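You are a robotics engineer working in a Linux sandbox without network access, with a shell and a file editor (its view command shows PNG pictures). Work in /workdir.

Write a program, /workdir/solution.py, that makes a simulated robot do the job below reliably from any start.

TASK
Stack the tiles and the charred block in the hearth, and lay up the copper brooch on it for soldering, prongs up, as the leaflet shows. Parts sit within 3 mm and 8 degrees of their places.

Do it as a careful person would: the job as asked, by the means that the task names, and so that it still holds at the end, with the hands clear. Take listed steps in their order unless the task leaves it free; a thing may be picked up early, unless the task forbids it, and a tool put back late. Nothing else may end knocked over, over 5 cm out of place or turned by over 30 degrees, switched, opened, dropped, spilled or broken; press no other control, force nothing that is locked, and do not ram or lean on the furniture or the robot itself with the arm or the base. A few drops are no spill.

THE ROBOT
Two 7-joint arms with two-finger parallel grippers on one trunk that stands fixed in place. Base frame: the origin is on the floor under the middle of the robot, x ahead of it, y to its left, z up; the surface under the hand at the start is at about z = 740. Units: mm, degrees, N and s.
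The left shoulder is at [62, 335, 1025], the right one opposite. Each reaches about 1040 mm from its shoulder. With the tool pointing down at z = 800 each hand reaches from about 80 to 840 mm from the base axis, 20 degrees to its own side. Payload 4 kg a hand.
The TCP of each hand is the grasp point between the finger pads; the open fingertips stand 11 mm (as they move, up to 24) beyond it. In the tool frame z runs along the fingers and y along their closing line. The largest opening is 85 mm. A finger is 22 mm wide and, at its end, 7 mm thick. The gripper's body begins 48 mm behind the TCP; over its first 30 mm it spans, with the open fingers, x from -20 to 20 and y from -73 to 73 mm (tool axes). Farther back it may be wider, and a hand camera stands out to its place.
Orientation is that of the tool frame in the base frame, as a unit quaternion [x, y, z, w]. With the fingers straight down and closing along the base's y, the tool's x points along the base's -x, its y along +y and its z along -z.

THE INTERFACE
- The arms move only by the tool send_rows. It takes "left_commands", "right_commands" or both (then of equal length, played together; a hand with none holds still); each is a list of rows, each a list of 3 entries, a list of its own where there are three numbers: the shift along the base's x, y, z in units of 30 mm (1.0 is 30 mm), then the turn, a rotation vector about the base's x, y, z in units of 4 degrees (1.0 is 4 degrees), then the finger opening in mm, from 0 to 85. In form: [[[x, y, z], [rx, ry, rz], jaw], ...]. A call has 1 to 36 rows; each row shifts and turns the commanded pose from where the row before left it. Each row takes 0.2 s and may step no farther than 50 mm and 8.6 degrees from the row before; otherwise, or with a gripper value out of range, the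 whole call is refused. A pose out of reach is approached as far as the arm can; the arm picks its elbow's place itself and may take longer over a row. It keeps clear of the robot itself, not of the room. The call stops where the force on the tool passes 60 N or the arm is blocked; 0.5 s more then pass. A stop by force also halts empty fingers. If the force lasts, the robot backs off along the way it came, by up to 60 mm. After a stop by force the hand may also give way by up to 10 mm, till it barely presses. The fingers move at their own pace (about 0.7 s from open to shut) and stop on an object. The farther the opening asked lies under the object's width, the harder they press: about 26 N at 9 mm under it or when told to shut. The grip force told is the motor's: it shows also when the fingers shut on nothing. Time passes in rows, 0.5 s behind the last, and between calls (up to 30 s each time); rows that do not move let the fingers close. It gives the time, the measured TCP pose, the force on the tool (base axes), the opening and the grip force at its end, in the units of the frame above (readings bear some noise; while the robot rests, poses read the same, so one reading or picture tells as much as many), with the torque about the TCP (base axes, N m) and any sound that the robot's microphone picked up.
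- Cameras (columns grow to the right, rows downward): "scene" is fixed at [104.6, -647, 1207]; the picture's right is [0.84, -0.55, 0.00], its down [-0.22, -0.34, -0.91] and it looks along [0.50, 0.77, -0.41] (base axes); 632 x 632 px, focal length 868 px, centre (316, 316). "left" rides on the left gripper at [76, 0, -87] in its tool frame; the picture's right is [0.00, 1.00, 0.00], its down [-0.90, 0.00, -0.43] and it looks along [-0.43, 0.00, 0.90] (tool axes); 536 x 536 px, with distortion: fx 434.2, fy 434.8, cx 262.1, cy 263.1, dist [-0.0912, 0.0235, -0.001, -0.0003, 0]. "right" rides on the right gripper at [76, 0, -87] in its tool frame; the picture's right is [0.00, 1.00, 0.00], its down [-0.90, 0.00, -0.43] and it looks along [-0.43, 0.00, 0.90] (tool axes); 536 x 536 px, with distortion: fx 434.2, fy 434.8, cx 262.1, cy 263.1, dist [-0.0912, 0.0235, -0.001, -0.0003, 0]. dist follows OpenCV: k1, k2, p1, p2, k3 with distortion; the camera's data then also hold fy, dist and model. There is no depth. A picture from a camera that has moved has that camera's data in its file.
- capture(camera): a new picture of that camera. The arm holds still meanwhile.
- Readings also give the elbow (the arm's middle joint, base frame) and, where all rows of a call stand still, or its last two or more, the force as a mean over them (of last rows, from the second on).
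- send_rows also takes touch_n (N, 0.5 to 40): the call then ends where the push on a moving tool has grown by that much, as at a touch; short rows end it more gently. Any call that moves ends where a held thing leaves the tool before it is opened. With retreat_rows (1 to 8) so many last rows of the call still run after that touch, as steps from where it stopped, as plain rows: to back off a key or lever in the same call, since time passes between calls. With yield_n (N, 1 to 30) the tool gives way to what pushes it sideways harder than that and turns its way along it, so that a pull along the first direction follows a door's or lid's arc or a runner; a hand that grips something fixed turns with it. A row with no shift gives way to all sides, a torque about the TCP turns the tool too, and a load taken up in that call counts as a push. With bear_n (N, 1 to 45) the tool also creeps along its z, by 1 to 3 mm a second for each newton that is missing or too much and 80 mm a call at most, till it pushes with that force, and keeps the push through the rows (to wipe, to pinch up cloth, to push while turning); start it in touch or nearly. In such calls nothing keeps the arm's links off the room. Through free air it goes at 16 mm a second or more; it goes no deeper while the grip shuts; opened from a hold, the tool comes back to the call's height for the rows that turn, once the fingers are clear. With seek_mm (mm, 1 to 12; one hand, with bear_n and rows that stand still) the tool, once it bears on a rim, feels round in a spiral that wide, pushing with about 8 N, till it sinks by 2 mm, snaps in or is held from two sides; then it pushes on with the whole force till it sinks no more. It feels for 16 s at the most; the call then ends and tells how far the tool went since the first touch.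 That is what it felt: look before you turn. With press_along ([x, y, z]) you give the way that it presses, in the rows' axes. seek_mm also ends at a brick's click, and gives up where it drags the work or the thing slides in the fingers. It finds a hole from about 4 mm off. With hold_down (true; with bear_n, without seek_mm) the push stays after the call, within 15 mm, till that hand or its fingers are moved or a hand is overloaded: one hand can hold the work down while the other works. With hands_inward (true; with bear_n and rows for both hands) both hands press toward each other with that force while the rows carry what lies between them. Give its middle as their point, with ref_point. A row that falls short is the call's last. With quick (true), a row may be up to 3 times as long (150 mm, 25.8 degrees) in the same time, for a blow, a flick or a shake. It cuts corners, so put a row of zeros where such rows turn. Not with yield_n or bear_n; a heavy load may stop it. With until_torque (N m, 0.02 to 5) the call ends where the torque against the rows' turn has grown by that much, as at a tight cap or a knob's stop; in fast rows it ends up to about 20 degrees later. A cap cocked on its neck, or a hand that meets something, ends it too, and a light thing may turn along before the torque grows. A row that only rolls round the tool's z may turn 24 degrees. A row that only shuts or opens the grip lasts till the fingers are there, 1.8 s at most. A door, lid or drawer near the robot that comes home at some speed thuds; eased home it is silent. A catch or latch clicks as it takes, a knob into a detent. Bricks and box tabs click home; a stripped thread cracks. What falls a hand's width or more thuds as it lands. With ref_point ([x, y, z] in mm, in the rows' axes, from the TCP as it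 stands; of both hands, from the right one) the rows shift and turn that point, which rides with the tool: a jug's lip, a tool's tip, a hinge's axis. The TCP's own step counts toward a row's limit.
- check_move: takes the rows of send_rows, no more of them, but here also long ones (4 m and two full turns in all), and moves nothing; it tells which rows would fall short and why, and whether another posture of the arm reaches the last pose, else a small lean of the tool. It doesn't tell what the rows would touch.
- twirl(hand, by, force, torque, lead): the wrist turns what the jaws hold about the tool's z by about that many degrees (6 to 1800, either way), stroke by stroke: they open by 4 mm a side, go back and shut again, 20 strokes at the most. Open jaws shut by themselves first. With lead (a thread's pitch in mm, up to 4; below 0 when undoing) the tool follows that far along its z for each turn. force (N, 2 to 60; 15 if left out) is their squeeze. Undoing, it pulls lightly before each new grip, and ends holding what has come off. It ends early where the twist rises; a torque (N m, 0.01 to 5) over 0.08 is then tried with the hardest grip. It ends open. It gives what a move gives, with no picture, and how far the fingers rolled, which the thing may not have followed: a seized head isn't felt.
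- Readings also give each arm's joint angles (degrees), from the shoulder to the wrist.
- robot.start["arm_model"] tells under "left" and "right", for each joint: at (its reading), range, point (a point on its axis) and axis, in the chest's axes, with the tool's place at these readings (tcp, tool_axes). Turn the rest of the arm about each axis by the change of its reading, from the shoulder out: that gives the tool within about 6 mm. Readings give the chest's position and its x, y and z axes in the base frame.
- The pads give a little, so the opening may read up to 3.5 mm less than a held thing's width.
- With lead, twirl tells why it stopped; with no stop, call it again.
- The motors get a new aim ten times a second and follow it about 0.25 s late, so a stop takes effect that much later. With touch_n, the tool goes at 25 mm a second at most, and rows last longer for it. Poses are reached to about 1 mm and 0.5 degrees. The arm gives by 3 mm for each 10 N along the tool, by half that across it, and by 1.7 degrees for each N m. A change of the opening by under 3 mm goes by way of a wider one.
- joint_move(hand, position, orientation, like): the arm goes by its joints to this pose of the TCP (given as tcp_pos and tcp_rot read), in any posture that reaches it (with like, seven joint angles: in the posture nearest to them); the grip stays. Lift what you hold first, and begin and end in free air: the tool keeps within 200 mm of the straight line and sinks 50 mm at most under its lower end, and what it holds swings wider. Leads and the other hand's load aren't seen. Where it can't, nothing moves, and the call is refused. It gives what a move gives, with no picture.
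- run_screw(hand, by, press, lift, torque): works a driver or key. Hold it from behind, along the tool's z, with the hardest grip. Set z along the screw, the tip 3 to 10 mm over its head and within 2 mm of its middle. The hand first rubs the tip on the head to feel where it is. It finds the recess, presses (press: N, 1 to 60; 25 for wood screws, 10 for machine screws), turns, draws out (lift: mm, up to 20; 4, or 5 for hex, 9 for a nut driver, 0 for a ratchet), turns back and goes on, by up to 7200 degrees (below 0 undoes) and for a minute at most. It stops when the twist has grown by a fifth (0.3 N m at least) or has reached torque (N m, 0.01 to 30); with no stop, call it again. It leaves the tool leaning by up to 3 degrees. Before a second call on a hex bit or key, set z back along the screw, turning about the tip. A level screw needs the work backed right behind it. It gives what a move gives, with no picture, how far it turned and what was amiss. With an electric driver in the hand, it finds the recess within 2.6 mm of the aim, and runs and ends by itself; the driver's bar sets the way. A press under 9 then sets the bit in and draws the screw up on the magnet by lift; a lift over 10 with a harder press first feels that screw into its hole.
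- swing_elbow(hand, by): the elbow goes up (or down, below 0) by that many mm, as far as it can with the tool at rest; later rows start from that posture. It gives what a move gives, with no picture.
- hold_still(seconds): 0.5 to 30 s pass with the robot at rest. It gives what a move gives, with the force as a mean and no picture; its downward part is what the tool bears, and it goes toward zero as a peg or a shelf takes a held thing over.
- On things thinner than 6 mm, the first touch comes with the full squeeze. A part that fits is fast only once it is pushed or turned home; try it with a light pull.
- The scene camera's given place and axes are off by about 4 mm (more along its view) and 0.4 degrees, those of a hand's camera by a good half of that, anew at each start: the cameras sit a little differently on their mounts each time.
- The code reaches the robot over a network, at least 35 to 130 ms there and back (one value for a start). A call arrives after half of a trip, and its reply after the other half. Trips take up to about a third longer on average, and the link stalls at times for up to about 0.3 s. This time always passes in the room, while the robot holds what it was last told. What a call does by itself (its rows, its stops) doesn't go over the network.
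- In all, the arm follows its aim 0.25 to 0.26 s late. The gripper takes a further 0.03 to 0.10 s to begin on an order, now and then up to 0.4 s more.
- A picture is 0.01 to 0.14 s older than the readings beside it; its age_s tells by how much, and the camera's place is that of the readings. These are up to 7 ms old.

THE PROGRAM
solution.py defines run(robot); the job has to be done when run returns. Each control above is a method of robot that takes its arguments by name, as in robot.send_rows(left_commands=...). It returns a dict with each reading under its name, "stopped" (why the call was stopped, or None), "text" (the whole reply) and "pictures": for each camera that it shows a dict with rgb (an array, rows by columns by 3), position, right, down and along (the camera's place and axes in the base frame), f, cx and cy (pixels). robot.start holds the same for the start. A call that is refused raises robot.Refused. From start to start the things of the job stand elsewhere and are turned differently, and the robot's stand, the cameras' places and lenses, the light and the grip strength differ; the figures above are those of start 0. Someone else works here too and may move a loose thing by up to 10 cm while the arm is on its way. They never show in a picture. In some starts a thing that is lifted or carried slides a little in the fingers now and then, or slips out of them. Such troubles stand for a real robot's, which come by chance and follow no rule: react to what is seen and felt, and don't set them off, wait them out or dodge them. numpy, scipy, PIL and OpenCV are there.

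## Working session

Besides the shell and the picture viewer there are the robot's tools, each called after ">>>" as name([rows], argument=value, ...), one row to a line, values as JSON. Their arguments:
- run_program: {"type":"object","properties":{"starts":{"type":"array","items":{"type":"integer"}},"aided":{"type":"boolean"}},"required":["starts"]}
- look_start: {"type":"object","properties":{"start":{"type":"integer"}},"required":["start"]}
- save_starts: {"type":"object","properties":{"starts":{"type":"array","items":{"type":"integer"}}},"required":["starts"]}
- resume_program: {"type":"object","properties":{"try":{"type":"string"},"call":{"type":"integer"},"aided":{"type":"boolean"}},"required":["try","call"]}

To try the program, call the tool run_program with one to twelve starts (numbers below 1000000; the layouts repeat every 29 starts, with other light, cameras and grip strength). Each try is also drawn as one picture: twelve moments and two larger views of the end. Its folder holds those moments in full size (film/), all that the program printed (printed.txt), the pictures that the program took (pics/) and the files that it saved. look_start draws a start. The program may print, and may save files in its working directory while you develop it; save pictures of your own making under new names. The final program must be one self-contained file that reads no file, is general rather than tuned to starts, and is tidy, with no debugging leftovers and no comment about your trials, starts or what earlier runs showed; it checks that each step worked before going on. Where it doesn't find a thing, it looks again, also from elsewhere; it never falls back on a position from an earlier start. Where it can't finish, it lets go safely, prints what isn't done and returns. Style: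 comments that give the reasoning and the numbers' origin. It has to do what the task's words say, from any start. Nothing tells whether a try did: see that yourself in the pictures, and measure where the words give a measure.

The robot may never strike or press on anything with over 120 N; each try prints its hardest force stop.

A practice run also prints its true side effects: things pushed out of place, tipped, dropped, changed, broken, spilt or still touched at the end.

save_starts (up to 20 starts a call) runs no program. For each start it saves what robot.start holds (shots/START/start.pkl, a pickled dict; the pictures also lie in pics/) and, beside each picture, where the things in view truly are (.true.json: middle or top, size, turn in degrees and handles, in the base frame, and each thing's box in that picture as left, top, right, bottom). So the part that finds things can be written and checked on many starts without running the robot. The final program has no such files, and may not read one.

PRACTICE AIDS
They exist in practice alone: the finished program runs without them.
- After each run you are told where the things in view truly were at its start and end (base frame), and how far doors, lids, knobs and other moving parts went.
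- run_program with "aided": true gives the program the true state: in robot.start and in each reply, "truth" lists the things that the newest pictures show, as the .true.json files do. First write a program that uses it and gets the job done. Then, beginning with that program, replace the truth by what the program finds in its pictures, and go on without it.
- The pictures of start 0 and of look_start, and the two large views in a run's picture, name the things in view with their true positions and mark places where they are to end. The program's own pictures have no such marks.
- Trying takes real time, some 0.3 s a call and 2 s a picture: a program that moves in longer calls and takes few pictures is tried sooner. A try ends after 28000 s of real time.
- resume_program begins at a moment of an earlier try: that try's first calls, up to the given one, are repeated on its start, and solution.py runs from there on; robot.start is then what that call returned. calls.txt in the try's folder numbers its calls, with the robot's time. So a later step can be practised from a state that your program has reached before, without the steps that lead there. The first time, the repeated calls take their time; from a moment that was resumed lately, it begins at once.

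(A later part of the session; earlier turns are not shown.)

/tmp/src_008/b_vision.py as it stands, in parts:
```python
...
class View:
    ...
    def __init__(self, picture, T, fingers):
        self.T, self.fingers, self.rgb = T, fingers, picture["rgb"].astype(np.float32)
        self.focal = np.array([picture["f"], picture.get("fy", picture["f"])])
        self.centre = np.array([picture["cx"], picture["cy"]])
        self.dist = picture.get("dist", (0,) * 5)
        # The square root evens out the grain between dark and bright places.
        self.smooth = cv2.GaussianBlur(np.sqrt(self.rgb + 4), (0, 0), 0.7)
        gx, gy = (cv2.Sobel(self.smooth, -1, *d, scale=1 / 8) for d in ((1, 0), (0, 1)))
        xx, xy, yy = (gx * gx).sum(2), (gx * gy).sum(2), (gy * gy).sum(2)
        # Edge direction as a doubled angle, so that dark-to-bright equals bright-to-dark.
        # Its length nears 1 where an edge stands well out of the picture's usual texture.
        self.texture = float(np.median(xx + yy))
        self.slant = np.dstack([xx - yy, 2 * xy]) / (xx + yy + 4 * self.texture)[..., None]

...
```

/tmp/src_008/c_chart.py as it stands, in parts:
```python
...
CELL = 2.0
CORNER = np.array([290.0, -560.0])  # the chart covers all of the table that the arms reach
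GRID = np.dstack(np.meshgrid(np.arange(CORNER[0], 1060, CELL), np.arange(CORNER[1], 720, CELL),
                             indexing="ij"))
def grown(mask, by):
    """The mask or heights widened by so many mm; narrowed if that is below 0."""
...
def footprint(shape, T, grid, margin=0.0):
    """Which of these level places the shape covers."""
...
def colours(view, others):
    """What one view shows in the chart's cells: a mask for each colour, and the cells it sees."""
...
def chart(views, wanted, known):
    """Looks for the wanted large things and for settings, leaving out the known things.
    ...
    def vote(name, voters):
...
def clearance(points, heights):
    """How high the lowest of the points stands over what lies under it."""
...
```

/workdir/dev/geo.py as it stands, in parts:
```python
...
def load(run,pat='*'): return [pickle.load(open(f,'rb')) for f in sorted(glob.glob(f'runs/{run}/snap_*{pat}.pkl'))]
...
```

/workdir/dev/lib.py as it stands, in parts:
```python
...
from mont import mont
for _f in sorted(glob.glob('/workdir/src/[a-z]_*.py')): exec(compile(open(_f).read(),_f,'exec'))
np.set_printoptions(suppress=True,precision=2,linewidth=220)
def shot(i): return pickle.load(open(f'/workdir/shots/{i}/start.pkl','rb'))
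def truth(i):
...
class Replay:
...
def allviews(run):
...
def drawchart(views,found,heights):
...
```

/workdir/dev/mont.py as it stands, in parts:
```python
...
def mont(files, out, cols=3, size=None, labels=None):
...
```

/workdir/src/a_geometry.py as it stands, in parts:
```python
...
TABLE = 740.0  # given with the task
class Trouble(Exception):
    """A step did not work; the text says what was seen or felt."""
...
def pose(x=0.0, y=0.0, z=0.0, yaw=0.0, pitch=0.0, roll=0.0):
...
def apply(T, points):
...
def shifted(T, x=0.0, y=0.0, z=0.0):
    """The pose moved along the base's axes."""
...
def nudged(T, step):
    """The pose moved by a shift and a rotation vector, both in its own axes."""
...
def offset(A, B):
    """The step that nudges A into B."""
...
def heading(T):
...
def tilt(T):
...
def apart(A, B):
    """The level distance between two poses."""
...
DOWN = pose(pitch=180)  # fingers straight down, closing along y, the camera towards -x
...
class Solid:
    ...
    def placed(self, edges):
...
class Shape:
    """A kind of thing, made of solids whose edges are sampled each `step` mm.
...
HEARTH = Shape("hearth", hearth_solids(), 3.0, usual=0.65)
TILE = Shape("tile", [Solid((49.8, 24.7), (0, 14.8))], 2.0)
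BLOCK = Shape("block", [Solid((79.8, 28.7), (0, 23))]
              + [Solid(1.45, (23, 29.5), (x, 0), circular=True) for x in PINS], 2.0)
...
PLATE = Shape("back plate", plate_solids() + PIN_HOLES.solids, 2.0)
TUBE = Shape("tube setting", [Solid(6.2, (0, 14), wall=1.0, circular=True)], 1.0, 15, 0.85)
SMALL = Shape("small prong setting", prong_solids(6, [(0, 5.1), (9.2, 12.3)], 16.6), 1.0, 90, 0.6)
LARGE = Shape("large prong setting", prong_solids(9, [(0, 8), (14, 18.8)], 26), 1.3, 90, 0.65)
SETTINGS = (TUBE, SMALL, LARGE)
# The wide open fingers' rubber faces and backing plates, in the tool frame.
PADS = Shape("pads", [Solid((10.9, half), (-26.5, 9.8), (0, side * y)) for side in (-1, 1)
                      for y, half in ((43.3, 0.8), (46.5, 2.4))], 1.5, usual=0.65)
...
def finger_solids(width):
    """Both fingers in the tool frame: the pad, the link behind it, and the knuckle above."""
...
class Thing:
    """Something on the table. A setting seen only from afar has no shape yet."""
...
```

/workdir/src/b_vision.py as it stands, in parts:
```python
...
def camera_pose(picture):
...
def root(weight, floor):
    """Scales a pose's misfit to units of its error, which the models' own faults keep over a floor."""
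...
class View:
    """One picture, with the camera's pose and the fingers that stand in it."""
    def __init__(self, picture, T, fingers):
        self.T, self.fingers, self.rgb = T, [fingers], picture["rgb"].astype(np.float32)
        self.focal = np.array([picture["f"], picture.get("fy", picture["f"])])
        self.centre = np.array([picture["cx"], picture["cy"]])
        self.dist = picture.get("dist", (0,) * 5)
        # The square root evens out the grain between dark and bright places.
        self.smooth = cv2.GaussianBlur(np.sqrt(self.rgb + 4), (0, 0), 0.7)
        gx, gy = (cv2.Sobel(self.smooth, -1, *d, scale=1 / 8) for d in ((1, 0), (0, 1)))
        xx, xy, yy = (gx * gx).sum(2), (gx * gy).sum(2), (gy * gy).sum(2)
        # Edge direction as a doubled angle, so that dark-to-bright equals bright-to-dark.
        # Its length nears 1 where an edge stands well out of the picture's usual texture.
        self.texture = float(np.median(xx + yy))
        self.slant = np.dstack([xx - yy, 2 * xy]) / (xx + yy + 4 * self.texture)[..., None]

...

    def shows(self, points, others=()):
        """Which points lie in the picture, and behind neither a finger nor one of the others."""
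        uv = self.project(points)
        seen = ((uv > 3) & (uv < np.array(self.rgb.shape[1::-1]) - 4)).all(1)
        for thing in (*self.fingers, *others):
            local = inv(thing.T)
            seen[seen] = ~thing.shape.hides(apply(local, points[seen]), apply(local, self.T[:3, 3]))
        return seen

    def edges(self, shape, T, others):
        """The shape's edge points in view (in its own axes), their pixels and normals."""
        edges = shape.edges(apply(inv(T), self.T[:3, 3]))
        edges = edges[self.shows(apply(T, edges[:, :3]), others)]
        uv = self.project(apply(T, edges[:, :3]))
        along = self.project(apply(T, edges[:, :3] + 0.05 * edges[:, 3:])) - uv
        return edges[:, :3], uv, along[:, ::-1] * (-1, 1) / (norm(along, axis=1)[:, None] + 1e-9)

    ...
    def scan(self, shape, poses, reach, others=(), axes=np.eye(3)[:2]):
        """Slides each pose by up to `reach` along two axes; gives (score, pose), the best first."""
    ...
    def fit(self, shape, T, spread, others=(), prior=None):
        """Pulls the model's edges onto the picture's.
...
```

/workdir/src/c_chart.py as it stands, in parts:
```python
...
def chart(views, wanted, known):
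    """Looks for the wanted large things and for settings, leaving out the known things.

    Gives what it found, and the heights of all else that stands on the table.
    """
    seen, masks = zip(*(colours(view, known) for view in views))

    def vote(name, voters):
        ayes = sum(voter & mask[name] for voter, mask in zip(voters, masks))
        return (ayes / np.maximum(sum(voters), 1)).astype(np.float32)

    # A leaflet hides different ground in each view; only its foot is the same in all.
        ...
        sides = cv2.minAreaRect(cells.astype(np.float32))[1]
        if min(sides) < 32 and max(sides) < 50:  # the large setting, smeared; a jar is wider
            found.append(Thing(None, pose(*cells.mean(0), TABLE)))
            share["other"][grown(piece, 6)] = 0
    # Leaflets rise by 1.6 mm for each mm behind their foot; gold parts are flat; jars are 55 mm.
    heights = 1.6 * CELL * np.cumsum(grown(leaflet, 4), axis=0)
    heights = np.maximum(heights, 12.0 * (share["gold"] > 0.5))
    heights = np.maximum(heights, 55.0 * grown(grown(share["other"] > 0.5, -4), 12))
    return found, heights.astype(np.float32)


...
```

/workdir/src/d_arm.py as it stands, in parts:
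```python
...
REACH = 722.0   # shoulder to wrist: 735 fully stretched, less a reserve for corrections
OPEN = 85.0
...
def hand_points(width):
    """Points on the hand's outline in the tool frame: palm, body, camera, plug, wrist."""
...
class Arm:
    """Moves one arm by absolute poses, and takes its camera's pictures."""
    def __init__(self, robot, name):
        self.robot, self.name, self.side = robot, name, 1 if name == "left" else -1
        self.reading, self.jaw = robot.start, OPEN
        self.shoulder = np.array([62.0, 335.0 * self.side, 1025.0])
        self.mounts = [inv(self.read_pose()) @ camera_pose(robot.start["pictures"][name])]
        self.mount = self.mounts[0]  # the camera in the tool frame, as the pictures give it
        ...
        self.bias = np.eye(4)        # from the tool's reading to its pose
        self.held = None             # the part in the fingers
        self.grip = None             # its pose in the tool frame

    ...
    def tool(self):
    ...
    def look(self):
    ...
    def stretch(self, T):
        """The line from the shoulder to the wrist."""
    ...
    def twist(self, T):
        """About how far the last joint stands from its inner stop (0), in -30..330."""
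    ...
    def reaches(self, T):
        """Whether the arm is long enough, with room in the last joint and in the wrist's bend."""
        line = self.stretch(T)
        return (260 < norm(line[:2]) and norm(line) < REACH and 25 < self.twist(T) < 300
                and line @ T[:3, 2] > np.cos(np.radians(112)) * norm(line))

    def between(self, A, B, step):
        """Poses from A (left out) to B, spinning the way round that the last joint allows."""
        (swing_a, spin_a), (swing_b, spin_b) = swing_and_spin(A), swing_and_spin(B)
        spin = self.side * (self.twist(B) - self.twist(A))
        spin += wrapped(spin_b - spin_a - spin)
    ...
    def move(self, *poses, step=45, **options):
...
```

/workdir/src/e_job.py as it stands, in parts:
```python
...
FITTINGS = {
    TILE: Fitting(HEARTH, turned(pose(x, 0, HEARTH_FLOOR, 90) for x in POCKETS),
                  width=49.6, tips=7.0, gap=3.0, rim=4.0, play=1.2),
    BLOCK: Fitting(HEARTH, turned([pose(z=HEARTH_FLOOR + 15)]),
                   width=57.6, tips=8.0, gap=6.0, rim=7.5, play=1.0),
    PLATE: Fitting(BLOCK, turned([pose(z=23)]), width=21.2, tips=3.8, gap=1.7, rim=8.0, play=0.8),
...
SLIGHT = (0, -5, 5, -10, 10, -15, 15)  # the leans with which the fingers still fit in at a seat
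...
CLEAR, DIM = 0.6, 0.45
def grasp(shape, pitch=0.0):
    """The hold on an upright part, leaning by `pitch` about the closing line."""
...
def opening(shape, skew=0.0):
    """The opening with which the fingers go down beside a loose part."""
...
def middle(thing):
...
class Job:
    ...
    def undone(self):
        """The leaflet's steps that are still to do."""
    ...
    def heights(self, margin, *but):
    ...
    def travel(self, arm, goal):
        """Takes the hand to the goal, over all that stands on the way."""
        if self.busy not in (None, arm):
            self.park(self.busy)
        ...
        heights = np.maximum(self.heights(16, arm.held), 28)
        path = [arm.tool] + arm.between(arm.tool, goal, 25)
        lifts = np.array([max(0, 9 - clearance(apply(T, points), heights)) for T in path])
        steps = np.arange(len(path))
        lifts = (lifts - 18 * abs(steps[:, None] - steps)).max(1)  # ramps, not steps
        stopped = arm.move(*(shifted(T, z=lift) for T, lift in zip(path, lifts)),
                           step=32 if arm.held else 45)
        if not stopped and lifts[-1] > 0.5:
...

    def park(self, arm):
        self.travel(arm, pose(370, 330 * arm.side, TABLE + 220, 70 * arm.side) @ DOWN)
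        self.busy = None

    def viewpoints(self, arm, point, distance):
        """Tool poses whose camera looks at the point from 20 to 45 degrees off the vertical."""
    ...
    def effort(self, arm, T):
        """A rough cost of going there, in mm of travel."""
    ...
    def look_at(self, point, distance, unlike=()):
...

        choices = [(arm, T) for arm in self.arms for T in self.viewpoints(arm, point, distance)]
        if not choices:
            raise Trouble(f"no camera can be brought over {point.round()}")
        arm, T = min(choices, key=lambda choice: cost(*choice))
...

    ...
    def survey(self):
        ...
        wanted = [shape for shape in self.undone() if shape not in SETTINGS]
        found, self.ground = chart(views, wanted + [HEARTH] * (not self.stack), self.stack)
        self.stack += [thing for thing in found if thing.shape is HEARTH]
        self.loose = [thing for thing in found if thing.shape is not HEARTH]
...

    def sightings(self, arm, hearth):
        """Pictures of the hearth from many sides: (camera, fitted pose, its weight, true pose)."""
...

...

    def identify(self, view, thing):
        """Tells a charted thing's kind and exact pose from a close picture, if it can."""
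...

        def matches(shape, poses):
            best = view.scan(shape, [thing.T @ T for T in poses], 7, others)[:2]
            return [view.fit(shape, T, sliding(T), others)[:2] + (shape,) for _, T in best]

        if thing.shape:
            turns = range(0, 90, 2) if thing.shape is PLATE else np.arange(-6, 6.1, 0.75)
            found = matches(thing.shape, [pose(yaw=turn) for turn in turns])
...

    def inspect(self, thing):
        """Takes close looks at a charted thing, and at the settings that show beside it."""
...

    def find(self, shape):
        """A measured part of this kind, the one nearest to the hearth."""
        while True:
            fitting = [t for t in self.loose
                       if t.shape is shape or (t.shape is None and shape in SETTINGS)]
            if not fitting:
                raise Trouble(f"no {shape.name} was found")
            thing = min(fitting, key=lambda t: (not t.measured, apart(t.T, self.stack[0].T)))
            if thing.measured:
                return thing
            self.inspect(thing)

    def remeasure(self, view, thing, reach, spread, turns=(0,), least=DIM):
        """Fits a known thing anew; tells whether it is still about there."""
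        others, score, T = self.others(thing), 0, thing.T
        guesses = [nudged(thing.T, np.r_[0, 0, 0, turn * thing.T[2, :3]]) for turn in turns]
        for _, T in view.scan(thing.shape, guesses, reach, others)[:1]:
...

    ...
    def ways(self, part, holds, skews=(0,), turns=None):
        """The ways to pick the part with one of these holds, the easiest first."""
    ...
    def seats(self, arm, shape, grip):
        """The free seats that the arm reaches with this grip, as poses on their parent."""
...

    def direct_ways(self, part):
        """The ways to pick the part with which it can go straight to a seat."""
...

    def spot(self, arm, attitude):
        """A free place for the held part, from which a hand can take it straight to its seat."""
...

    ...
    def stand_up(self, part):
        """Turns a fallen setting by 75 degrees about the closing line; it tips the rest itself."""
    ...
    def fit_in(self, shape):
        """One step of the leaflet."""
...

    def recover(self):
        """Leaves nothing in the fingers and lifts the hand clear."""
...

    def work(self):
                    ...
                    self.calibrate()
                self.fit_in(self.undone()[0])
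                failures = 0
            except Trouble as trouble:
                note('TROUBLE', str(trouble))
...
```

View /workdir/view/a.png

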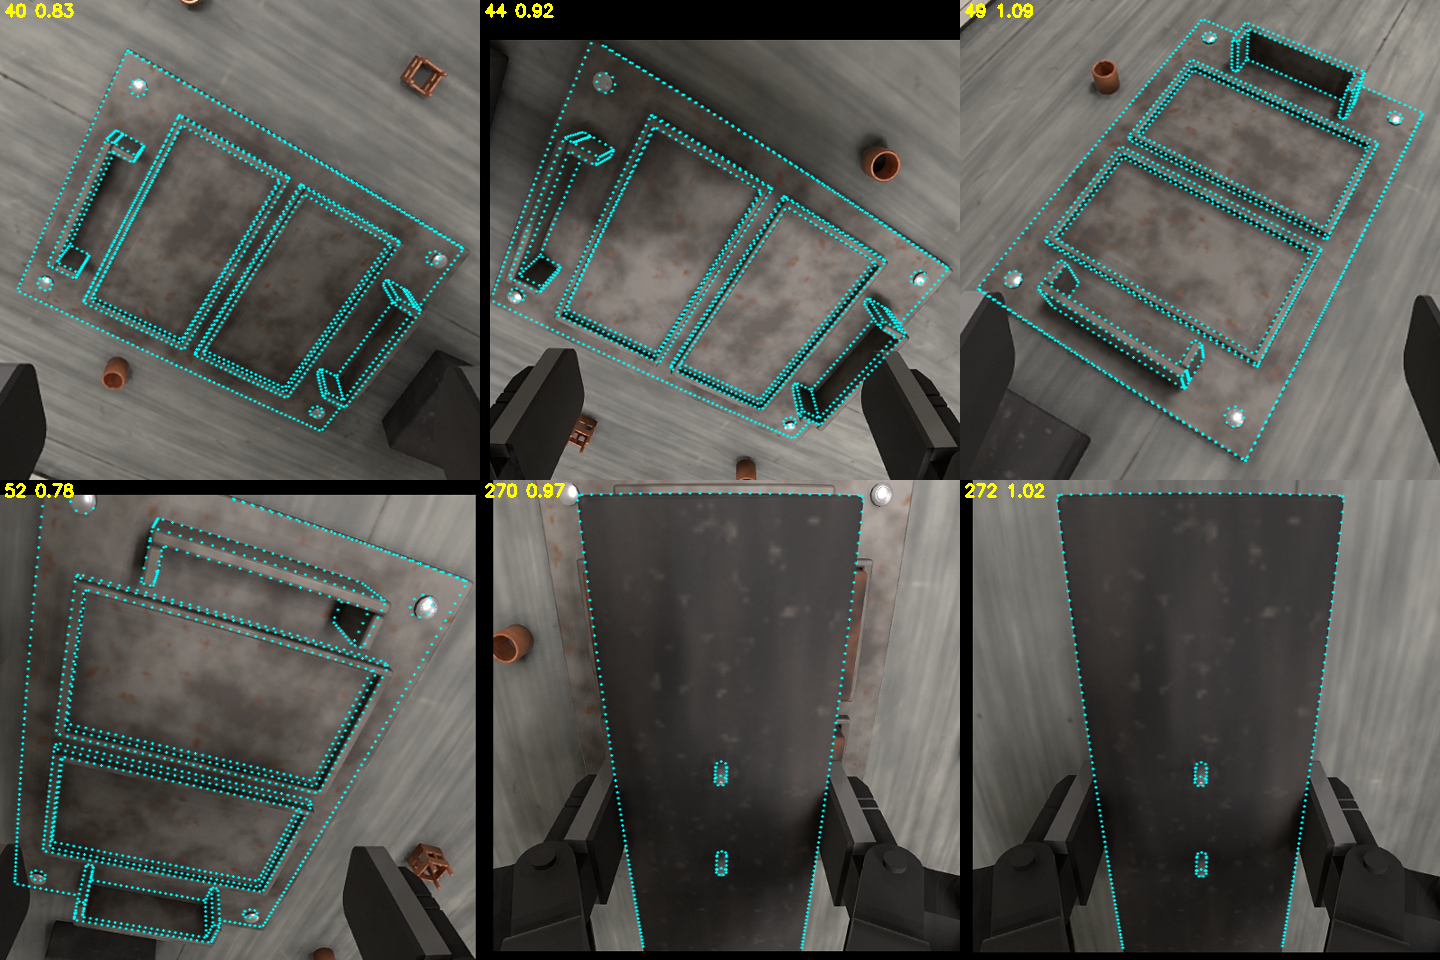

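```bash
cd /workdir && python - <<'E'
def sub(path,old,new,count=1):
    s=open(path).read(); assert s.count(old)>=1,(path,old); open(path,'w').write(s.replace(old,new,count))
v='src/b_vision.py'
sub(v,'self.T, self.fingers, self.rgb = T, [fingers], ','self.T, self.fingers, self.rgb = T, fingers, ')
sub(v,'def shows(self, points, others=()):','def shows(self, points, others=(), fingers=True):')
sub(v,'for thing in (*self.fingers, *others):','for thing in [self.fingers] * fingers + list(others):')
sub(v,'edges = edges[self.shows(apply(T, edges[:, :3]), others)]','edges = edges[self.shows(apply(T, edges[:, :3]), others, shape is not PADS)]')
e='src/e_job.py'
s=open(e).read()
a=s.index('    def sightings('); b=s.index('    def identify(')
s=s[:a]+'''    def look_around(self, arm, point):
        """Pictures of the point from as different sides as the arm can reach."""
        poses, views = [], []
        for distance in (290, 200, 270, 190):
            choices = self.viewpoints(arm, point, distance)
            if choices:
                poses.append(max(choices, key=lambda T: min(
                    (norm(T[:3, :3] - U[:3, :3]) for U in poses), default=-self.effort(arm, T))))
                self.travel(arm, poses[-1])
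                views.append(arm.look())
        return views

    def calibrate(self):
        """Finds the hearth's exact pose together with how each camera really sits."""
        hearth = self.stack[0]
        self.arms[0].askew = self.arms[1].askew = np.zeros(6)
        taken = [(k, view, view.T) for k in (1, 0)
                 for view in self.look_around(self.arms[k], hearth.T[:3, 3])]
        x = np.r_[np.zeros(12), hearth.T[:3, 3], heading(hearth.T)]

        def camera(x, k, given):
            return nudged(given, x[6 * k:6 * k + 6])

        def misfit(x):
            # The task gives the mounts' errors: about 2.5 mm and 0.25 degrees.
            return np.concatenate(
                [scale @ offset(seen, inv(camera(x, k, given))
                                @ (view.fingers.T if shape is PADS else pose(*x[12:])))
                 for k, view, given, shape, seen, scale in sightings]
                + [x[:12] / np.tile(np.repeat((2.5, 0.25), 3), 2), [x[14] - TABLE]])

        # The pads fix the near range, where the grasps take place. They come first, since the
        # hearth's many parallel edges are easily taken for one another.
        for shapes in ([PADS], [PADS, HEARTH], [PADS, HEARTH]):
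            sightings = []
            for (k, view, given), shape in itertools.product(taken, shapes):
                view.T = camera(x, k, given)
                if shape is PADS:
                    guesses = [view.fingers.T @ pose(z=z) for z in range(-8, 9)]
                    best = view.scan(PADS, guesses, 6, axes=view.fingers.T[:3, :2].T)
                    spread, floor = (3, 3, 3, 0.2, 0.2, 0.2), (0.5, 0.2, 0.8, 2, 2, 1)
                else:
                    guesses = [pose(*x[12:]) @ pose(yaw=turn) for turn in np.arange(-4, 4.1, 0.8)]
                    best = view.scan(HEARTH, guesses, 10)
                    spread, floor = (4, 4, 4, 1, 1, 2), (0.2, 0.2, 0.4, 0.2, 0.2, 0.05)
                score, T, weight = view.fit(shape, best[0][1], spread) if best else (0, 0, 0)
                note('calib', view, shape, T, score)
                if score > CLEAR:
                    sightings.append((k, view, given, shape, inv(view.T) @ T, root(weight, floor)))
            x = least_squares(misfit, x, loss="soft_l1", f_scale=2.0).x
            note('calibrated', x, 'rms', np.sqrt(np.mean(misfit(x) ** 2)).round(2))
        if sum(sighting[3] is HEARTH for sighting in sightings) < 3:
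            self.stack = []
            raise Trouble("the hearth could not be measured")
        self.arms[0].askew, self.arms[1].askew = x[:6], x[6:12]
        hearth.T, hearth.measured, self.table = pose(*x[12:]), True, x[14]

'''+s[b:]
open(e,'w').write(s)
sub('src/c_chart.py','np.arange(CORNER[1], 720, CELL)','np.arange(CORNER[1], 800, CELL)')
E
cat > /tmp/e.py <<'E'
exec(open('/workdir/dev/lib.py').read())
QUIET=False
_note=note
def note(tag,*a):
    if tag=='calibrated': _note(tag,*a)
ims=[]
for run in ['009_start0','009_start1','009_start13','009_start19']:
    vs=allviews(run); r=Replay(run); job=Job(r)
    found,job.ground=chart(vs[:8],[HEARTH,TILE,TILE,BLOCK,PLATE],[])
    ims.append(drawchart(vs[:8],found,job.ground))
    job.stack=[t for t in found if t.shape is HEARTH]
    job.look_around=lambda arm,p:[v for v in vs[8:16] if v.arm==arm.name]
    t=time.time(); job.calibrate(); print(run,time.time()-t)
mont(ims,'view/a.png',2,None,None)
E
python /tmp/e.py
```

```text
  0 calibrated [  0.52  -0.64   0.81   0.01   0.02  -0.03   1.78  -1.04  -0.35   0.02   0.04  -0.02 658.    68.   740.    90.  ] rms 0.14
  0 calibrated [  0.64  -0.91   0.7   -0.31   0.04  -0.08   1.43  -0.9   -0.78  -0.02   0.25   0.04 660.66  70.26 740.38  89.92] rms 0.64
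  0 calibrated [  0.62  -0.9    0.68  -0.3    0.04  -0.08   1.42  -0.9   -0.78  -0.02   0.25   0.04 660.66  70.26 740.39  89.92] rms 0.63
009_start0 10.639774322509766
  0 calibrated [ -2.24  -0.7    1.47   0.02  -0.03   0.02  -0.94   4.22   2.35  -0.05  -0.01   0.02 708.    70.   740.    90.  ] rms 0.3
  0 calibrated [ -2.34  -0.61   1.21   0.18   0.24   0.25  -1.29   4.49   1.77   0.05   0.26   0.14 709.91  70.51 740.12  89.99] rms 0.96
  0 calibrated [ -2.35  -0.55   1.15   0.21   0.24   0.25  -1.29   4.48   1.78   0.04   0.26   0.15 709.93  70.55 740.11  89.99] rms 0.97
009_start1 10.509071588516235
  0 calibrated [  1.59  -0.09  -0.08  -0.     0.03   0.01   1.97  -0.12  -0.02   0.01   0.04  -0.02 658.   166.   740.    90.  ] rms 0.14
  0 calibrated [  1.29  -0.44  -0.99  -0.13   0.06  -0.07   2.08   0.15  -0.54   0.06  -0.02  -0.09 660.03 169.25 740.32  90.08] rms 0.86
  0 calibrated [  1.24  -0.45  -1.01  -0.13   0.07  -0.08   2.07   0.15  -0.54   0.06  -0.02  -0.09 660.02 169.27 740.33  90.08] rms 0.87
009_start13 10.314584255218506
  0 calibrated [  1.94  -0.98   4.86   0.04   0.05  -0.07   0.29  -0.08  -0.24   0.01   0.02  -0.01 610.   -34.   740.    90.  ] rms 0.29
  0 calibrated [  1.89  -0.79   3.98   0.12   0.03  -0.31   0.11  -0.02  -1.28   0.1    0.2    0.14 609.32 -30.2  740.34  89.85] rms 0.87
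  0 calibrated [  1.85  -0.77   3.96   0.13   0.03  -0.31   0.1   -0.02  -1.28   0.1    0.2    0.13 609.32 -30.2  740.33  89.86] rms 0.87
009_start19 11.051048040390015
```

View /workdir/view/a.png

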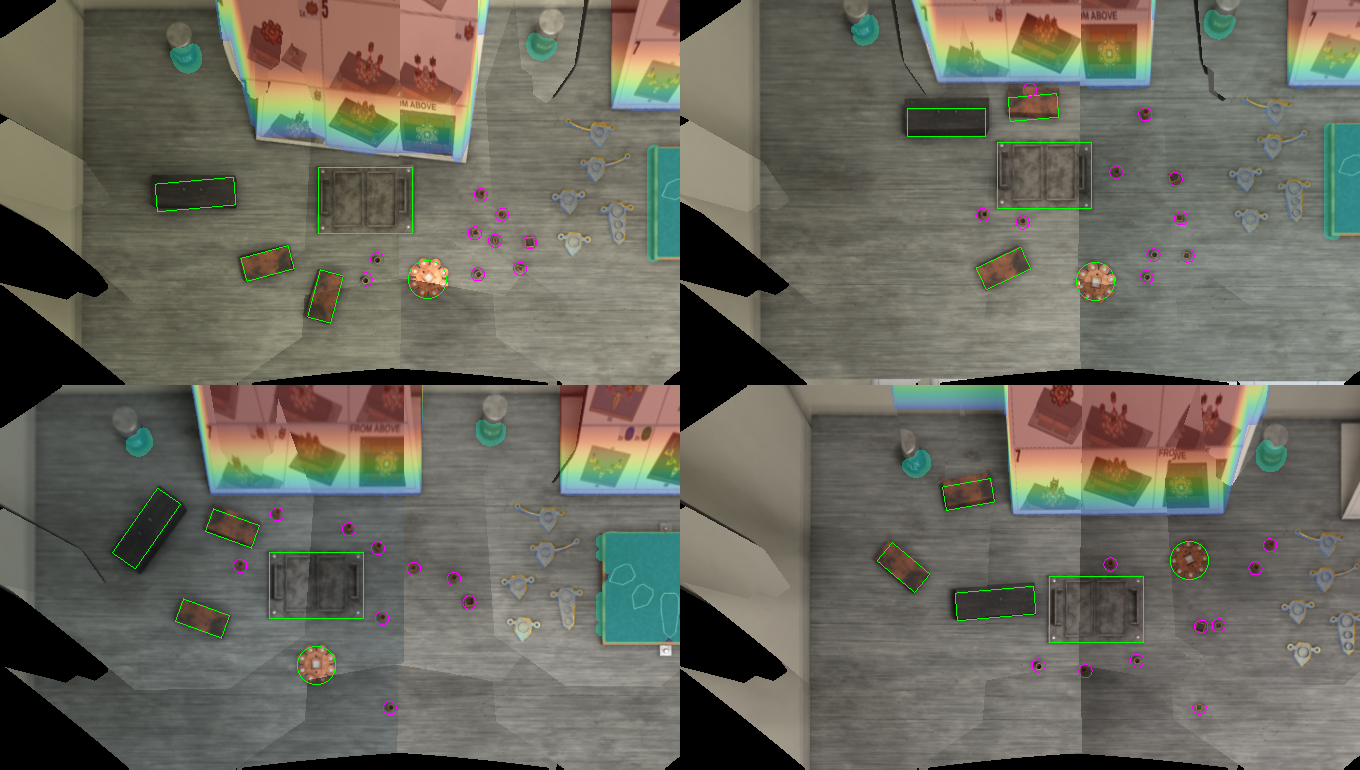

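```bash
cd /workdir && sed -i 's/(-26.5, 9.8)/(-26.8, 9.5)/' src/a_geometry.py && cat > /tmp/e.py <<'E'
exec(open('/workdir/dev/lib.py').read())
import matplotlib
ims=[]
for run in ['009_start0','009_start1','009_start13','009_start19','007_start18','008_start0']:
    vs=allviews(run)[:8]
    seen,masks=zip(*(colours(v,[]) for v in vs))
    st=sum(s&m['steel'] for s,m in zip(seen,masks))/np.maximum(sum(seen),1)
    ever=sum(seen)>0
    near=ever&(GRID[...,0]<900)
    col=(st*near).sum(0)/np.maximum(near.sum(0),1)
    print(run,' '.join('%d:%.1f'%(GRID[0,j,1],col[j]) for j in range(440,680,15)),'max inner',col[:480].max().round(2))
    im=cv2.cvtColor((st*255).astype(np.uint8),cv2.COLOR_GRAY2BGR); im[~ever]=(90,0,0); ims.append(im[::-1,::-1].copy())
mont(ims,'view/a.png',2,None,None)
E
sed -i '/matplotlib/d' /tmp/e.py; python /tmp/e.py
```

```text
009_start0 320:0.0 350:0.1 380:0.1 410:0.1 440:0.1 470:0.1 500:0.0 530:0.0 560:0.0 590:0.0 620:0.0 650:0.8 680:1.0 710:1.0 740:1.0 770:1.0 max inner 0.51
009_start1 320:0.1 350:0.1 380:0.0 410:0.0 440:0.0 470:0.0 500:0.0 530:0.0 560:0.0 590:0.0 620:0.0 650:0.7 680:0.9 710:1.0 740:0.8 770:1.0 max inner 0.39
009_start13 320:0.1 350:0.1 380:0.1 410:0.0 440:0.1 470:0.2 500:0.2 530:0.2 560:0.1 590:0.0 620:0.0 650:0.0 680:0.0 710:0.0 740:0.8 770:1.0 max inner 0.41
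009_start19 320:0.0 350:0.0 380:0.0 410:0.0 440:0.0 470:0.0 500:0.0 530:0.0 560:0.5 590:0.8 620:0.7 650:0.8 680:0.7 710:0.6 740:0.6 770:0.5 max inner 0.43
007_start18 320:0.3 350:0.3 380:0.3 410:0.3 440:0.2 470:0.0 500:0.0 530:0.0 560:0.0 590:0.1 620:0.0 650:0.0 680:0.0 710:0.0 740:0.9 770:1.0 max inner 0.46
008_start0 320:0.0 350:0.1 380:0.1 410:0.1 440:0.1 470:0.1 500:0.0 530:0.0 560:0.0 590:0.0 620:0.0 650:0.8 680:1.0 710:0.9 740:1.0 770:0.9 max inner 0.5
```

View /workdir/view/a.png

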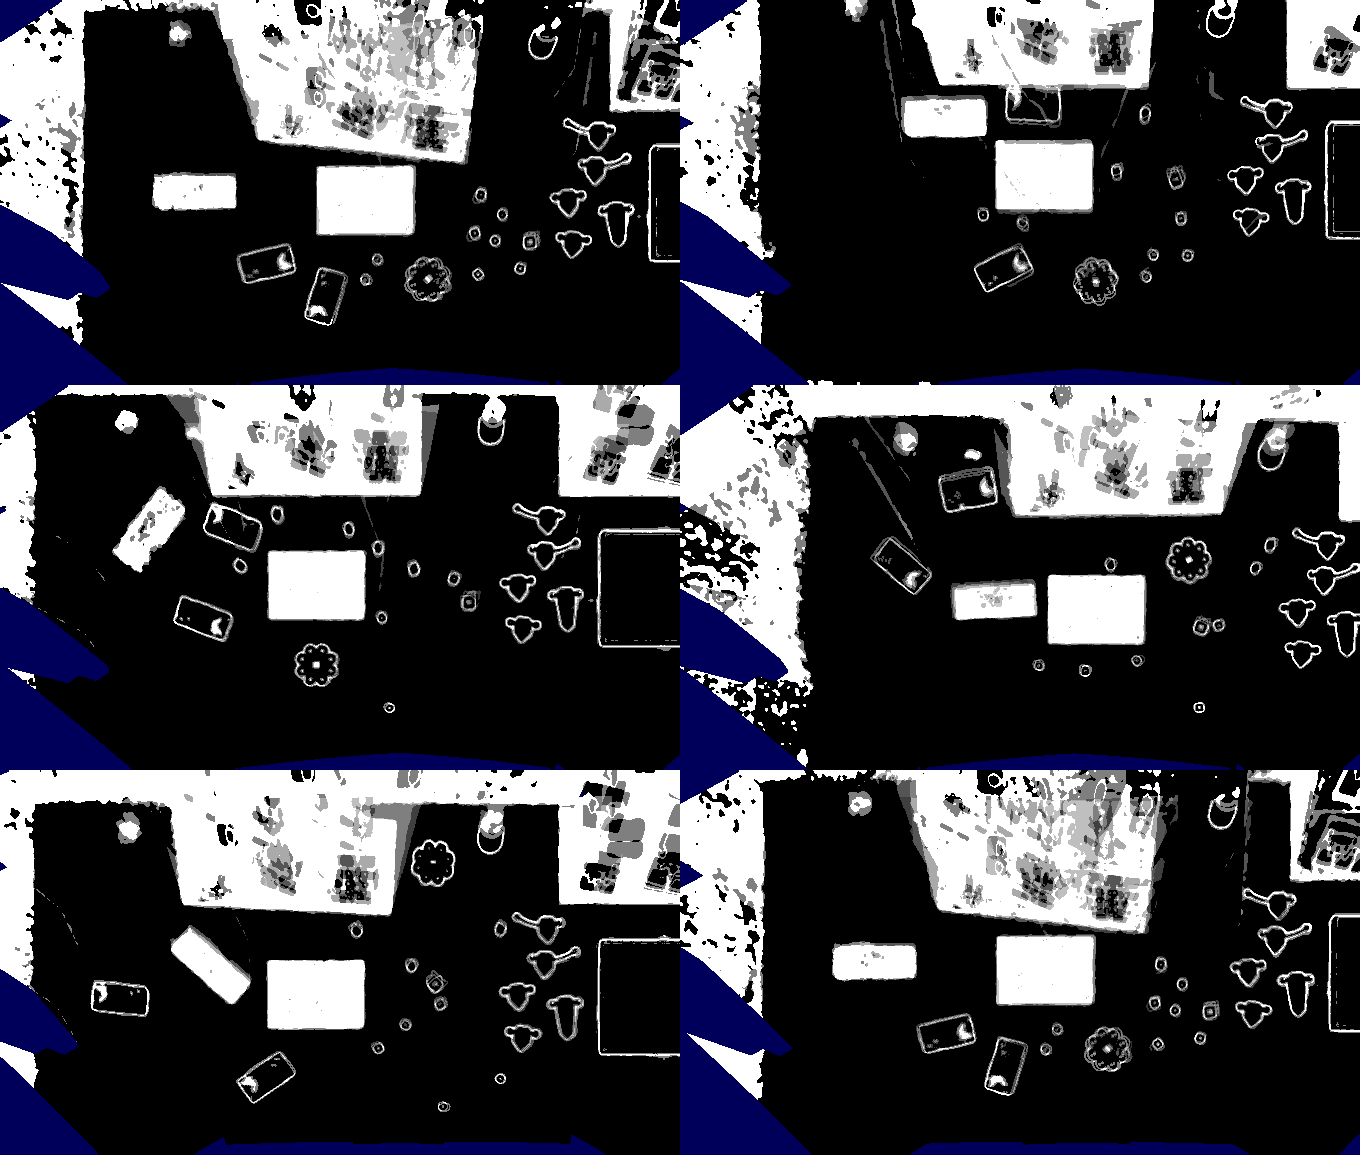

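```bash
cd /workdir && cat > dev/sub.py <<'E'
def sub(path,old,new,count=1):
    path='/workdir/src/'+{'a':'a_geometry.py','b':'b_vision.py','c':'c_chart.py','d':'d_arm.py','e':'e_job.py'}.get(path,path)
    s=open(path).read(); assert s.count(old)>=1,(path,old); open(path,'w').write(s.replace(old,new,count))
def between(path,start,end,new):
    path='/workdir/src/'+{'a':'a_geometry.py','b':'b_vision.py','c':'c_chart.py','d':'d_arm.py','e':'e_job.py'}.get(path,path)
    s=open(path).read(); a=s.index(start); b=s.index(end,a); open(path,'w').write(s[:a]+new+s[b:])
E
python - <<'E'
exec(open('/workdir/dev/sub.py').read())
sub('c','''    Gives what it found, and the heights of all else that stands on the table.''','''    Gives what it found, the heights of all else that stands on the table, and the y of the wall
    at the table's left end (else of the chart's end).''')
sub('c','''    return found, heights.astype(np.float32)''','''    # The wall has the card's tint from its foot outward: in over half of each column's cells,
    # against under a tenth on the table.
    counted = (sum(seen) > 0) & ~leaflet
    for thing in known + found:
        counted &= ~footprint(thing.shape or LARGE, thing.T, GRID, 8)
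    tinted = (vote("steel", seen) * counted).sum(0) / np.maximum(counted.sum(0), 1)
    wall = GRID[0, ::-1, 1][np.cumsum(tinted[::-1] - 0.3).argmax()]
    return found, heights.astype(np.float32), wall''')
sub('d','''        self.held = None             # the part in the fingers
''','''        self.wall = np.inf           # the y that the hand must stay short of
        self.held = None             # the part in the fingers
''')
sub('d','''        line = self.stretch(T)
        return (260 < norm(line[:2]) and norm(line) < REACH and 25 < self.twist(T) < 300
                and line @ T[:3, 2] > np.cos(np.radians(112)) * norm(line))
''','''        line = self.stretch(T)
        return (260 < norm(line[:2]) and norm(line) < REACH and 25 < self.twist(T) < 300
                and line @ T[:3, 2] > np.cos(np.radians(112)) * norm(line) and self.beyond(T) == 0)

    def beyond(self, T):
        """By how much the hand comes nearer to the wall than 25 mm."""
        return max(0, (hand_points(OPEN) @ T[1, :3]).max() + T[1, 3] + 25 - self.wall)
''')
sub('e','''        found, self.ground = chart(views, wanted + [HEARTH] * (not self.stack), self.stack)
''','''        found, self.ground, wall = chart(views, wanted + [HEARTH] * (not self.stack), self.stack)
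        self.arms[0].wall = max(wall, 480)  # the hand has just been that far
        note('wall', wall)
''')
sub('e','''        path = [arm.tool] + arm.between(arm.tool, goal, 25)
        lifts = np.array([max(0, 9 - clearance(apply(T, points), heights)) for T in path])
        steps = np.arange(len(path))
        lifts = (lifts - 18 * abs(steps[:, None] - steps)).max(1)  # ramps, not steps
''','''        path = [arm.tool] + arm.between(arm.tool, goal, 25)
        path = [shifted(T, y=-arm.beyond(T)) for T in path[:-1]] + [goal]
        lifts = np.array([max(0, 9 - clearance(apply(T, points), heights)) for T in path])
        steps = np.arange(len(path))
        lifts = (lifts - 18 * abs(steps[:, None] - steps)).max(1)  # ramps, not steps
''')
sub('e','pose(370, 330 * arm.side, TABLE + 220, 70 * arm.side)','pose(380, 330 * arm.side, TABLE + 340, 60 * arm.side)')
sub('e','''            best = view.scan(shape, [thing.T @ T for T in poses], 7, others)[:2]
''','''            # The chart is good to about a tenth of a thing's length.
            best = view.scan(shape, [thing.T @ T for T in poses], max(8, shape.half[0] / 4.5), others)[:2]
''')
sub('e','else np.arange(-6, 6.1, 0.75)','else np.arange(-9, 9.1, 0.75)')
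E
cat > dev/mkworlds.py <<'E'
exec(open('/workdir/dev/lib.py').read())
class R: pass
H=pickle.load(open('dev/hearths.pkl','rb')); worlds=[]; ims=[]
KIND={'clay hearth tile':(TILE,90),'pinned charred block':(BLOCK,0),'brooch back plate':(PLATE,0),'round tube setting':(TUBE,0),'small prong setting':(SMALL,0),'large prong setting':(LARGE,0)}
for i in range(29):
    r=R(); r.start=shot(i); vs=[]
    for h in('left','right'):
        a=Arm(r,h); p=r.start['pictures'][h]
        vs.append(View(p,camera_pose(p),Thing(Shape('f',finger_solids(85),30),a.tool)))
    tr=truth(i); link=[t['centre'] for t in tr if t['name']=='link plate']
    link=[t for t in tr if t['name']=='link plate' and abs(t['yaw']+96)<2]
    hx,hy=(link[0]['centre'][0]+90,link[0]['centre'][1]+415) if link else (10+50*round((H[i][0,3]-10)/50),20+50*round((H[i][1,3]-25)/50))
    things=[(KIND[t['name']][0].name,pose(*t['centre'][:2],740,t['yaw']+KIND[t['name']][1])) for t in tr if t['name'] in KIND]
    seen,masks=zip(*(colours(v,[]) for v in vs))
    card=(sum(s&m['card'] for s,m in zip(seen,masks))/np.maximum(sum(seen),1))>.65
    # leaflet = widest run; foot line from the visible part
    foot=np.where(card.any(0),GRID[:,0,0][card.argmax(0)],np.nan); y=GRID[0,:,1]
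    k=np.isfinite(foot)&(abs(y-hy-10)<150); fx=np.nanpercentile(foot[k],30) if k.any() else hx+185
    k=np.isfinite(foot)&(abs(foot-fx)<25)&(y>hy-330)&(y<hy+400)
    worlds.append(dict(h=(hx,hy),things=things,foot=fx,span=(y[k].min(),y[k].max()) if k.any() else None))
    print(i,(hx,hy),len(things),'foot',fx-hx,np.array(worlds[-1]['span'])-hy if k.any() else None)
pickle.dump(worlds,open('dev/worlds.pkl','wb'))
E
python dev/mkworlds.py
```

```text
0 (660.0, 70.0) 13 foot 104.0 [-210.   82.]
1 (710.0, 70.0) 13 foot 186.0 [-208.  212.]
2 (660.0, 120.0) 13 foot 160.0 [-200.  218.]
3 (610.0, 120.0) 13 foot 168.0 [-194.  220.]
4 (610.0, 120.0) 13 foot 182.0 [-208.  216.]
5 (660.0, 20.0) 13 foot 178.0 [-60. 208.]
6 (610.0, 70.0) 13 foot 190.0 [-196.  218.]
7 (610.0, 70.0) 13 foot 194.0 [-214.  204.]
8 (660.0, 120.0) 13 foot 160.0 [-246.  172.]
9 (610.0, 20.0) 13 foot 178.0 [-246.  174.]
10 (610.0, -30.0) 13 foot 184.0 [-194.  220.]
11 (610.0, -30.0) 13 foot 172.0 [-44. 276.]
12 (610.0, 20.0) 13 foot 180.0 [-212.  214.]
13 (660.0, 170.0) 13 foot 178.0 [-210.  206.]
14 (660.0, 20.0) 13 foot 180.0 [-144.  276.]
15 (660.0, 70.0) 13 foot 174.0 [-256.  162.]
16 (610.0, 70.0) 13 foot 186.0 [-222.  192.]
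17 (660.0, 20.0) 13 foot 182.0 [-228.  192.]
18 (610.0, 170.0) 13 foot 168.0 [-58. 264.]
19 (610.0, -30.0) 13 foot 190.0 [-256.  160.]
20 (610.0, 70.0) 13 foot 182.0 [-198.  230.]
21 (610.0, 120.0) 13 foot 184.0 [-210.  170.]
22 (610.0, 121.0) 13 foot 170.0 [-191.  225.]
23 (610.0, 71.0) 13 foot 164.0 [-229.  185.]
24 (610.0, 20.0) 13 foot 166.0 [-274.  136.]
25 (610.0, 71.0) 13 foot 182.0 [-211.  213.]
26 (610.0, 71.0) 13 foot 184.0 [-199.  219.]
27 (660.0, 21.0) 13 foot 176.0 [-205.  205.]
28 (660.0, 20.0) 13 foot 184.0 [-220.  194.]
```

```bash
cd /workdir && python - <<'E'
exec(open('/workdir/dev/sub.py').read())
between('e','    def find(self, shape):','    def remeasure(','''    def find(self, shape):
        """The loose parts of this kind, the nearest to the hearth first; inspects as it goes."""
        offered = []
        while True:
            left = [thing for thing in self.loose if thing not in offered
                    and (thing.shape is shape or (thing.shape is None and shape in SETTINGS))]
            if not left:
                return
            thing = min(left, key=lambda t: (not t.measured, apart(t.T, self.stack[0].T)))
            if thing.measured:
                offered.append(thing)
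                yield thing
            else:
                self.inspect(thing)

''')
between('e','''        if not choices:
            raise Trouble(f"neither hand can get at the fallen''','    def recover(','''        if choices:
            way, attitude = choices[min(choices)]
            self.pick(part, way)
            self.set_down(way.arm, attitude)
        return bool(choices)

    def handle(self, part):
        """Takes the part to its seat, or else to where that can be done; tells if it could."""
        if tilt(part.T) > 30:
            return self.stand_up(part)
        shape = part.shape
        for way in self.ways(part, [grasp(shape, pitch) for pitch in SLIGHT]):
            for seat in self.seats(way.arm, shape, inv(way.hold)):
                self.pick(part, way)
                self.seat(way.arm, seat)
                return True
        for way in self.ferries(part):
            self.pick(part, way)
            self.set_down(way.arm)
            return True
        return False

    def advance(self, shape):
        """One move toward the next step of the leaflet."""
        found = False
        for part in self.find(shape):
            found = True
            if self.handle(part):
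                return
        raise Trouble(f"neither hand can get at the {shape.name}" if found else
                      f"no {shape.name} was found")

''')
between('e','    def direct_ways(','    def spot(','''    def ferries(self, part):
        """The ways to pick a far part: a leaning hand reaches farther, if need be askew to it."""
        holds = [grasp(part.shape, pitch) for pitch in range(-50, 56, 5)]
        return self.ways(part, holds) or self.ways(
            part, holds, (-10, 10, -20, 20, -28, 28) if part.shape in (TILE, BLOCK) else ())

''')
sub('e','''                self.fit_in(self.undone()[0])
                failures = 0
''','''                steps = self.undone()
                for _ in range(8):
                    self.advance(steps[0])
                    if self.undone() != steps:
                        break
                else:
                    raise Trouble(f"the {steps[0].name} cannot be brought to its seat")
                failures = 0
''')
E
cat > dev/sim.py <<'E'
exec(open('/workdir/dev/lib.py').read())
QUIET=True
SH={s.name:s for s in(TILE,BLOCK,PLATE,TUBE,SMALL,LARGE)}
class Fake:
    class Refused(Exception): pass
    start=shot(0)
def ground(w):
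    hx,hy=w['h']; x,y=GRID[...,0],GRID[...,1]
    lo,hi=w['span']; 
    if hi-lo<400: lo,hi=(hi-420,hi) if lo-hy>-150 else (lo,lo+420)
    leaf=((x>w['foot'])&(y>lo)&(y<hi))|((x>hx+178)&(y<hy-485))
    h=1.6*CELL*np.cumsum(grown(leaf,4),axis=0)
    for jy in(365,-360): h=np.maximum(h,55*(np.hypot(x-hx-300,y-hy-jy)<36))
    h=np.maximum(h,12*((x>hx-115)&(x<hx+150)&(y<hy-385)&(y>hy-540)))
    h=np.maximum(h,55*((x>hx-130)&(x<hx+120)&(y<hy-560)))
    return h.astype(np.float32)
class Sim(Job):
    def __init__(s,w):
        Job.__init__(s,Fake()); s.w=w; s.log=[]; s.worst=0; s.high=0
        s.ground=ground(w); s.arms[0].wall=w['h'][1]+578
        s.stack=[Thing(HEARTH,pose(*w['h'],740,90),True)]; s.loose=[Thing(SH[n],T.copy(),True) for n,T in w['things']]
        for a in s.arms:
            a.reading=dict(a.reading); a.move=lambda *p,a=a,**k:s.mv(a,p)
    def mv(s,a,poses):
        for T in poses: s.worst=max(s.worst,norm(a.stretch(T))); s.high=max(s.high,T[2,3]-740 if a.held else 0)
        T=poses[-1]; a.reading[a.name+'_tcp_pos']=T[:3,3]; a.reading[a.name+'_tcp_rot']=Rotation.from_matrix(T[:3,:3]).as_quat(); a.reading[a.name+'_width']=max(a.jaw,FITTINGS[a.held.shape].width if a.held else 0)
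    def pick(s,part,way):
        a=way.arm
        if not any(s.viewpoints(b,middle(part),160 if part.shape in SETTINGS+(PLATE,) else 230) for b in s.arms): s.log.append('NOVIEW')
        part.T=part.T@pose(yaw=way.turn); hold=pose(yaw=way.skew)@way.hold; a.jaw=opening(part.shape,way.skew)
        s.travel(a,shifted(part.T@hold,z=part.shape.height+6)); a.held=part; a.jaw=FITTINGS[part.shape].width-9; a.move(part.T@hold); a.grip=inv(hold); s.way=way; s.lean=tilt(a.tool@DOWN)
    def seat(s,a,seat):
        part=a.held; f=FITTINGS[part.shape]; T=s.placed(f.parent)[0].T@seat
        s.travel(a,shifted(T,z=f.rim+24)@inv(a.grip)); part.T=T; a.held=None; s.loose.remove(part); s.stack.append(part)
        s.log.append(part.shape.name[:2]+a.name[0].upper()+('%.0f'%s.lean if s.lean>1 else ''))
    def set_down(s,a,attitude=np.eye(4),**k):
        part=a.held; part.T=a.tool@a.grip; place=s.spot(a,attitude,**k); s.travel(a,shifted(place,z=38)@inv(a.grip)); part.T=pose(*place[:2,3],740,heading(place)); a.held=None
        s.log.append('(%s%s%.0f%s)'%(part.shape.name[:2],a.name[0].upper(),s.lean,'s%d'%s.way.skew if s.way.skew else ''))
    def go(s):
        try:
            for _ in range(40):
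                if not s.undone(): return 'ok'
                s.advance(s.undone()[0])
            return 'LOOP'
        except Trouble as t: return 'FAIL '+str(t)
worlds=pickle.load(open('/workdir/dev/worlds.pkl','rb'))
if __name__=='__main__':
    for i in map(int,sys.argv[1:]):
        t=time.time(); s=Sim(worlds[i]); r=s.go(); print(i,r,' '.join(s.log),'| %.0f %.0f %.0fs'%(s.worst,s.high,time.time()-t),flush=True)
E
export OMP_NUM_THREADS=1; (python dev/sim.py $(seq 0 2 28) > /tmp/a.txt 2>&1 &) ; python dev/sim.py $(seq 1 2 28) > /tmp/b.txt 2>&1; sleep 20; sort -n /tmp/a.txt /tmp/b.txt
```

```text
0 ok tiL tiL blL baL tuL tuL tuL5 tuR5 smR smR smR10 smR15 laR5 | 719 113 1s
1 LOOP (tiL40s20) tiL tiL (blL20s20) blL baL tuL tuR15 tuL tuL5 smL15 smL smL15 (smR0) (smR0) (smR0) (smR0) (smR0) (smR0) (smR0) (smR0) (smR0) (smR0) (smR0) (smR0) (smR0) (smR0) (smR0) (smR0) (smR0) (smR0) (smR0) (smR0) (smR0) (smR0) (smR0) (smR0) (smR0) (smR0) (smR0) | 721 105 6s
2 FAIL neither hand can get at the small prong setting tiL tiL blL baL tuL5 tuL10 tuL tuR10 smR10 smR10 smL | 721 105 1s
3 ok tiL tiL blL baL15 tuL tuR tuR5 tuL smL smL5 smL smR15 laR5 | 717 113 1s
4 ok tiL tiL blL baL tuL tuL tuR tuR10 smL smL smL smR laR5 | 719 113 1s
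5 ok tiL tiL blL baR15 (tuR20) tuR tuR tuR (tuR0) tuL smL smL smR smR5 laR | 718 112 2s
6 ok tiL tiL blL baR tuL tuL tuL5 tuL smL5 smL smL smR5 laR | 722 112 1s
7 ok tiL tiL blL baR tuR5 tuR tuR tuR5 smL smL smR smR laR | 721 112 1s
8 FAIL neither hand can get at the tube setting tiL tiL blL5 baR15 tuL10 tuL tuL | 720 105 1s
9 ok tiL tiL blL baR tuR5 tuR tuR tuR smR smR smR smR laR | 720 112 1s
10 ok tiL tiL blL baR tuR10 tuR tuR tuR smR smL smR smR laR5 | 719 113 1s
11 ok tiL tiL blL baR tuR tuR tuR tuR smR smR smR smR10 laR10 | 713 114 1s
12 ok tiL tiL blL baR tuR tuR tuR tuR smR10 smR smR smR laR | 720 112 1s
13 ok tiL tiL blL5 baL tuL5 tuL5 tuL tuL smL smL5 smL5 smL10 laL5 | 722 113 1s
14 ok tiL tiL blL baR tuR tuR15 tuR tuL smL10 smL smL smR laR | 718 112 1s
15 ok tiL tiL blL baL tuL tuL tuL10 tuR5 smR5 smR smR10 smR15 laR5 | 722 113 1s
16 ok tiL tiL blL baR tuR tuR5 tuR tuR smR smR smR smR10 laL10 | 720 114 1s
17 ok tiL tiL blL baR tuR tuR tuR10 tuL smL smL smR (smR20) smR5 laR | 718 112 1s
18 FAIL neither hand can get at the back plate tiL tiL blL | 607 78 0s
19 ok (tiL30s10) tiL tiL blL baR tuR tuR tuR tuR smR smR smR smR laR | 722 112 1s
20 ok tiL tiL blL baR tuR tuR tuR5 tuR5 smL smL10 smL smR laR | 720 112 1s
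21 ok tiL tiL blL baR5 tuL tuL tuL tuR10 smR smR smR5 smR15 laR5 | 715 113 1s
22 ok tiL tiL blL baL15 tuL tuL tuL tuR5 smL smL smL (smR20) smR laR5 | 721 113 1s
23 ok tiL tiL blL baL10 tuL tuL tuL5 tuR smR15 smR smR15 smR laR | 722 112 1s
24 ok tiL tiL blL baL5 tuL tuR tuR tuR smL smL15 smL smR laR | 714 112 1s
25 ok tiL5 tiL blL baL10 tuL tuL tuL tuL smL smL smR smR laR | 720 112 1s
26 ok tiL tiL blL baR10 tuL tuL tuL tuL smL smR5 smR smR laR | 720 112 1s
27 ok tiL tiL blL baR tuR5 tuR tuR tuL smL smL15 smL smL laR | 719 112 1s
28 ok tiL tiL blL baR tuR tuR tuR10 (tuR0) tuL (smL25) smL15 smL smL smL laR10 | 718 114 2s
```

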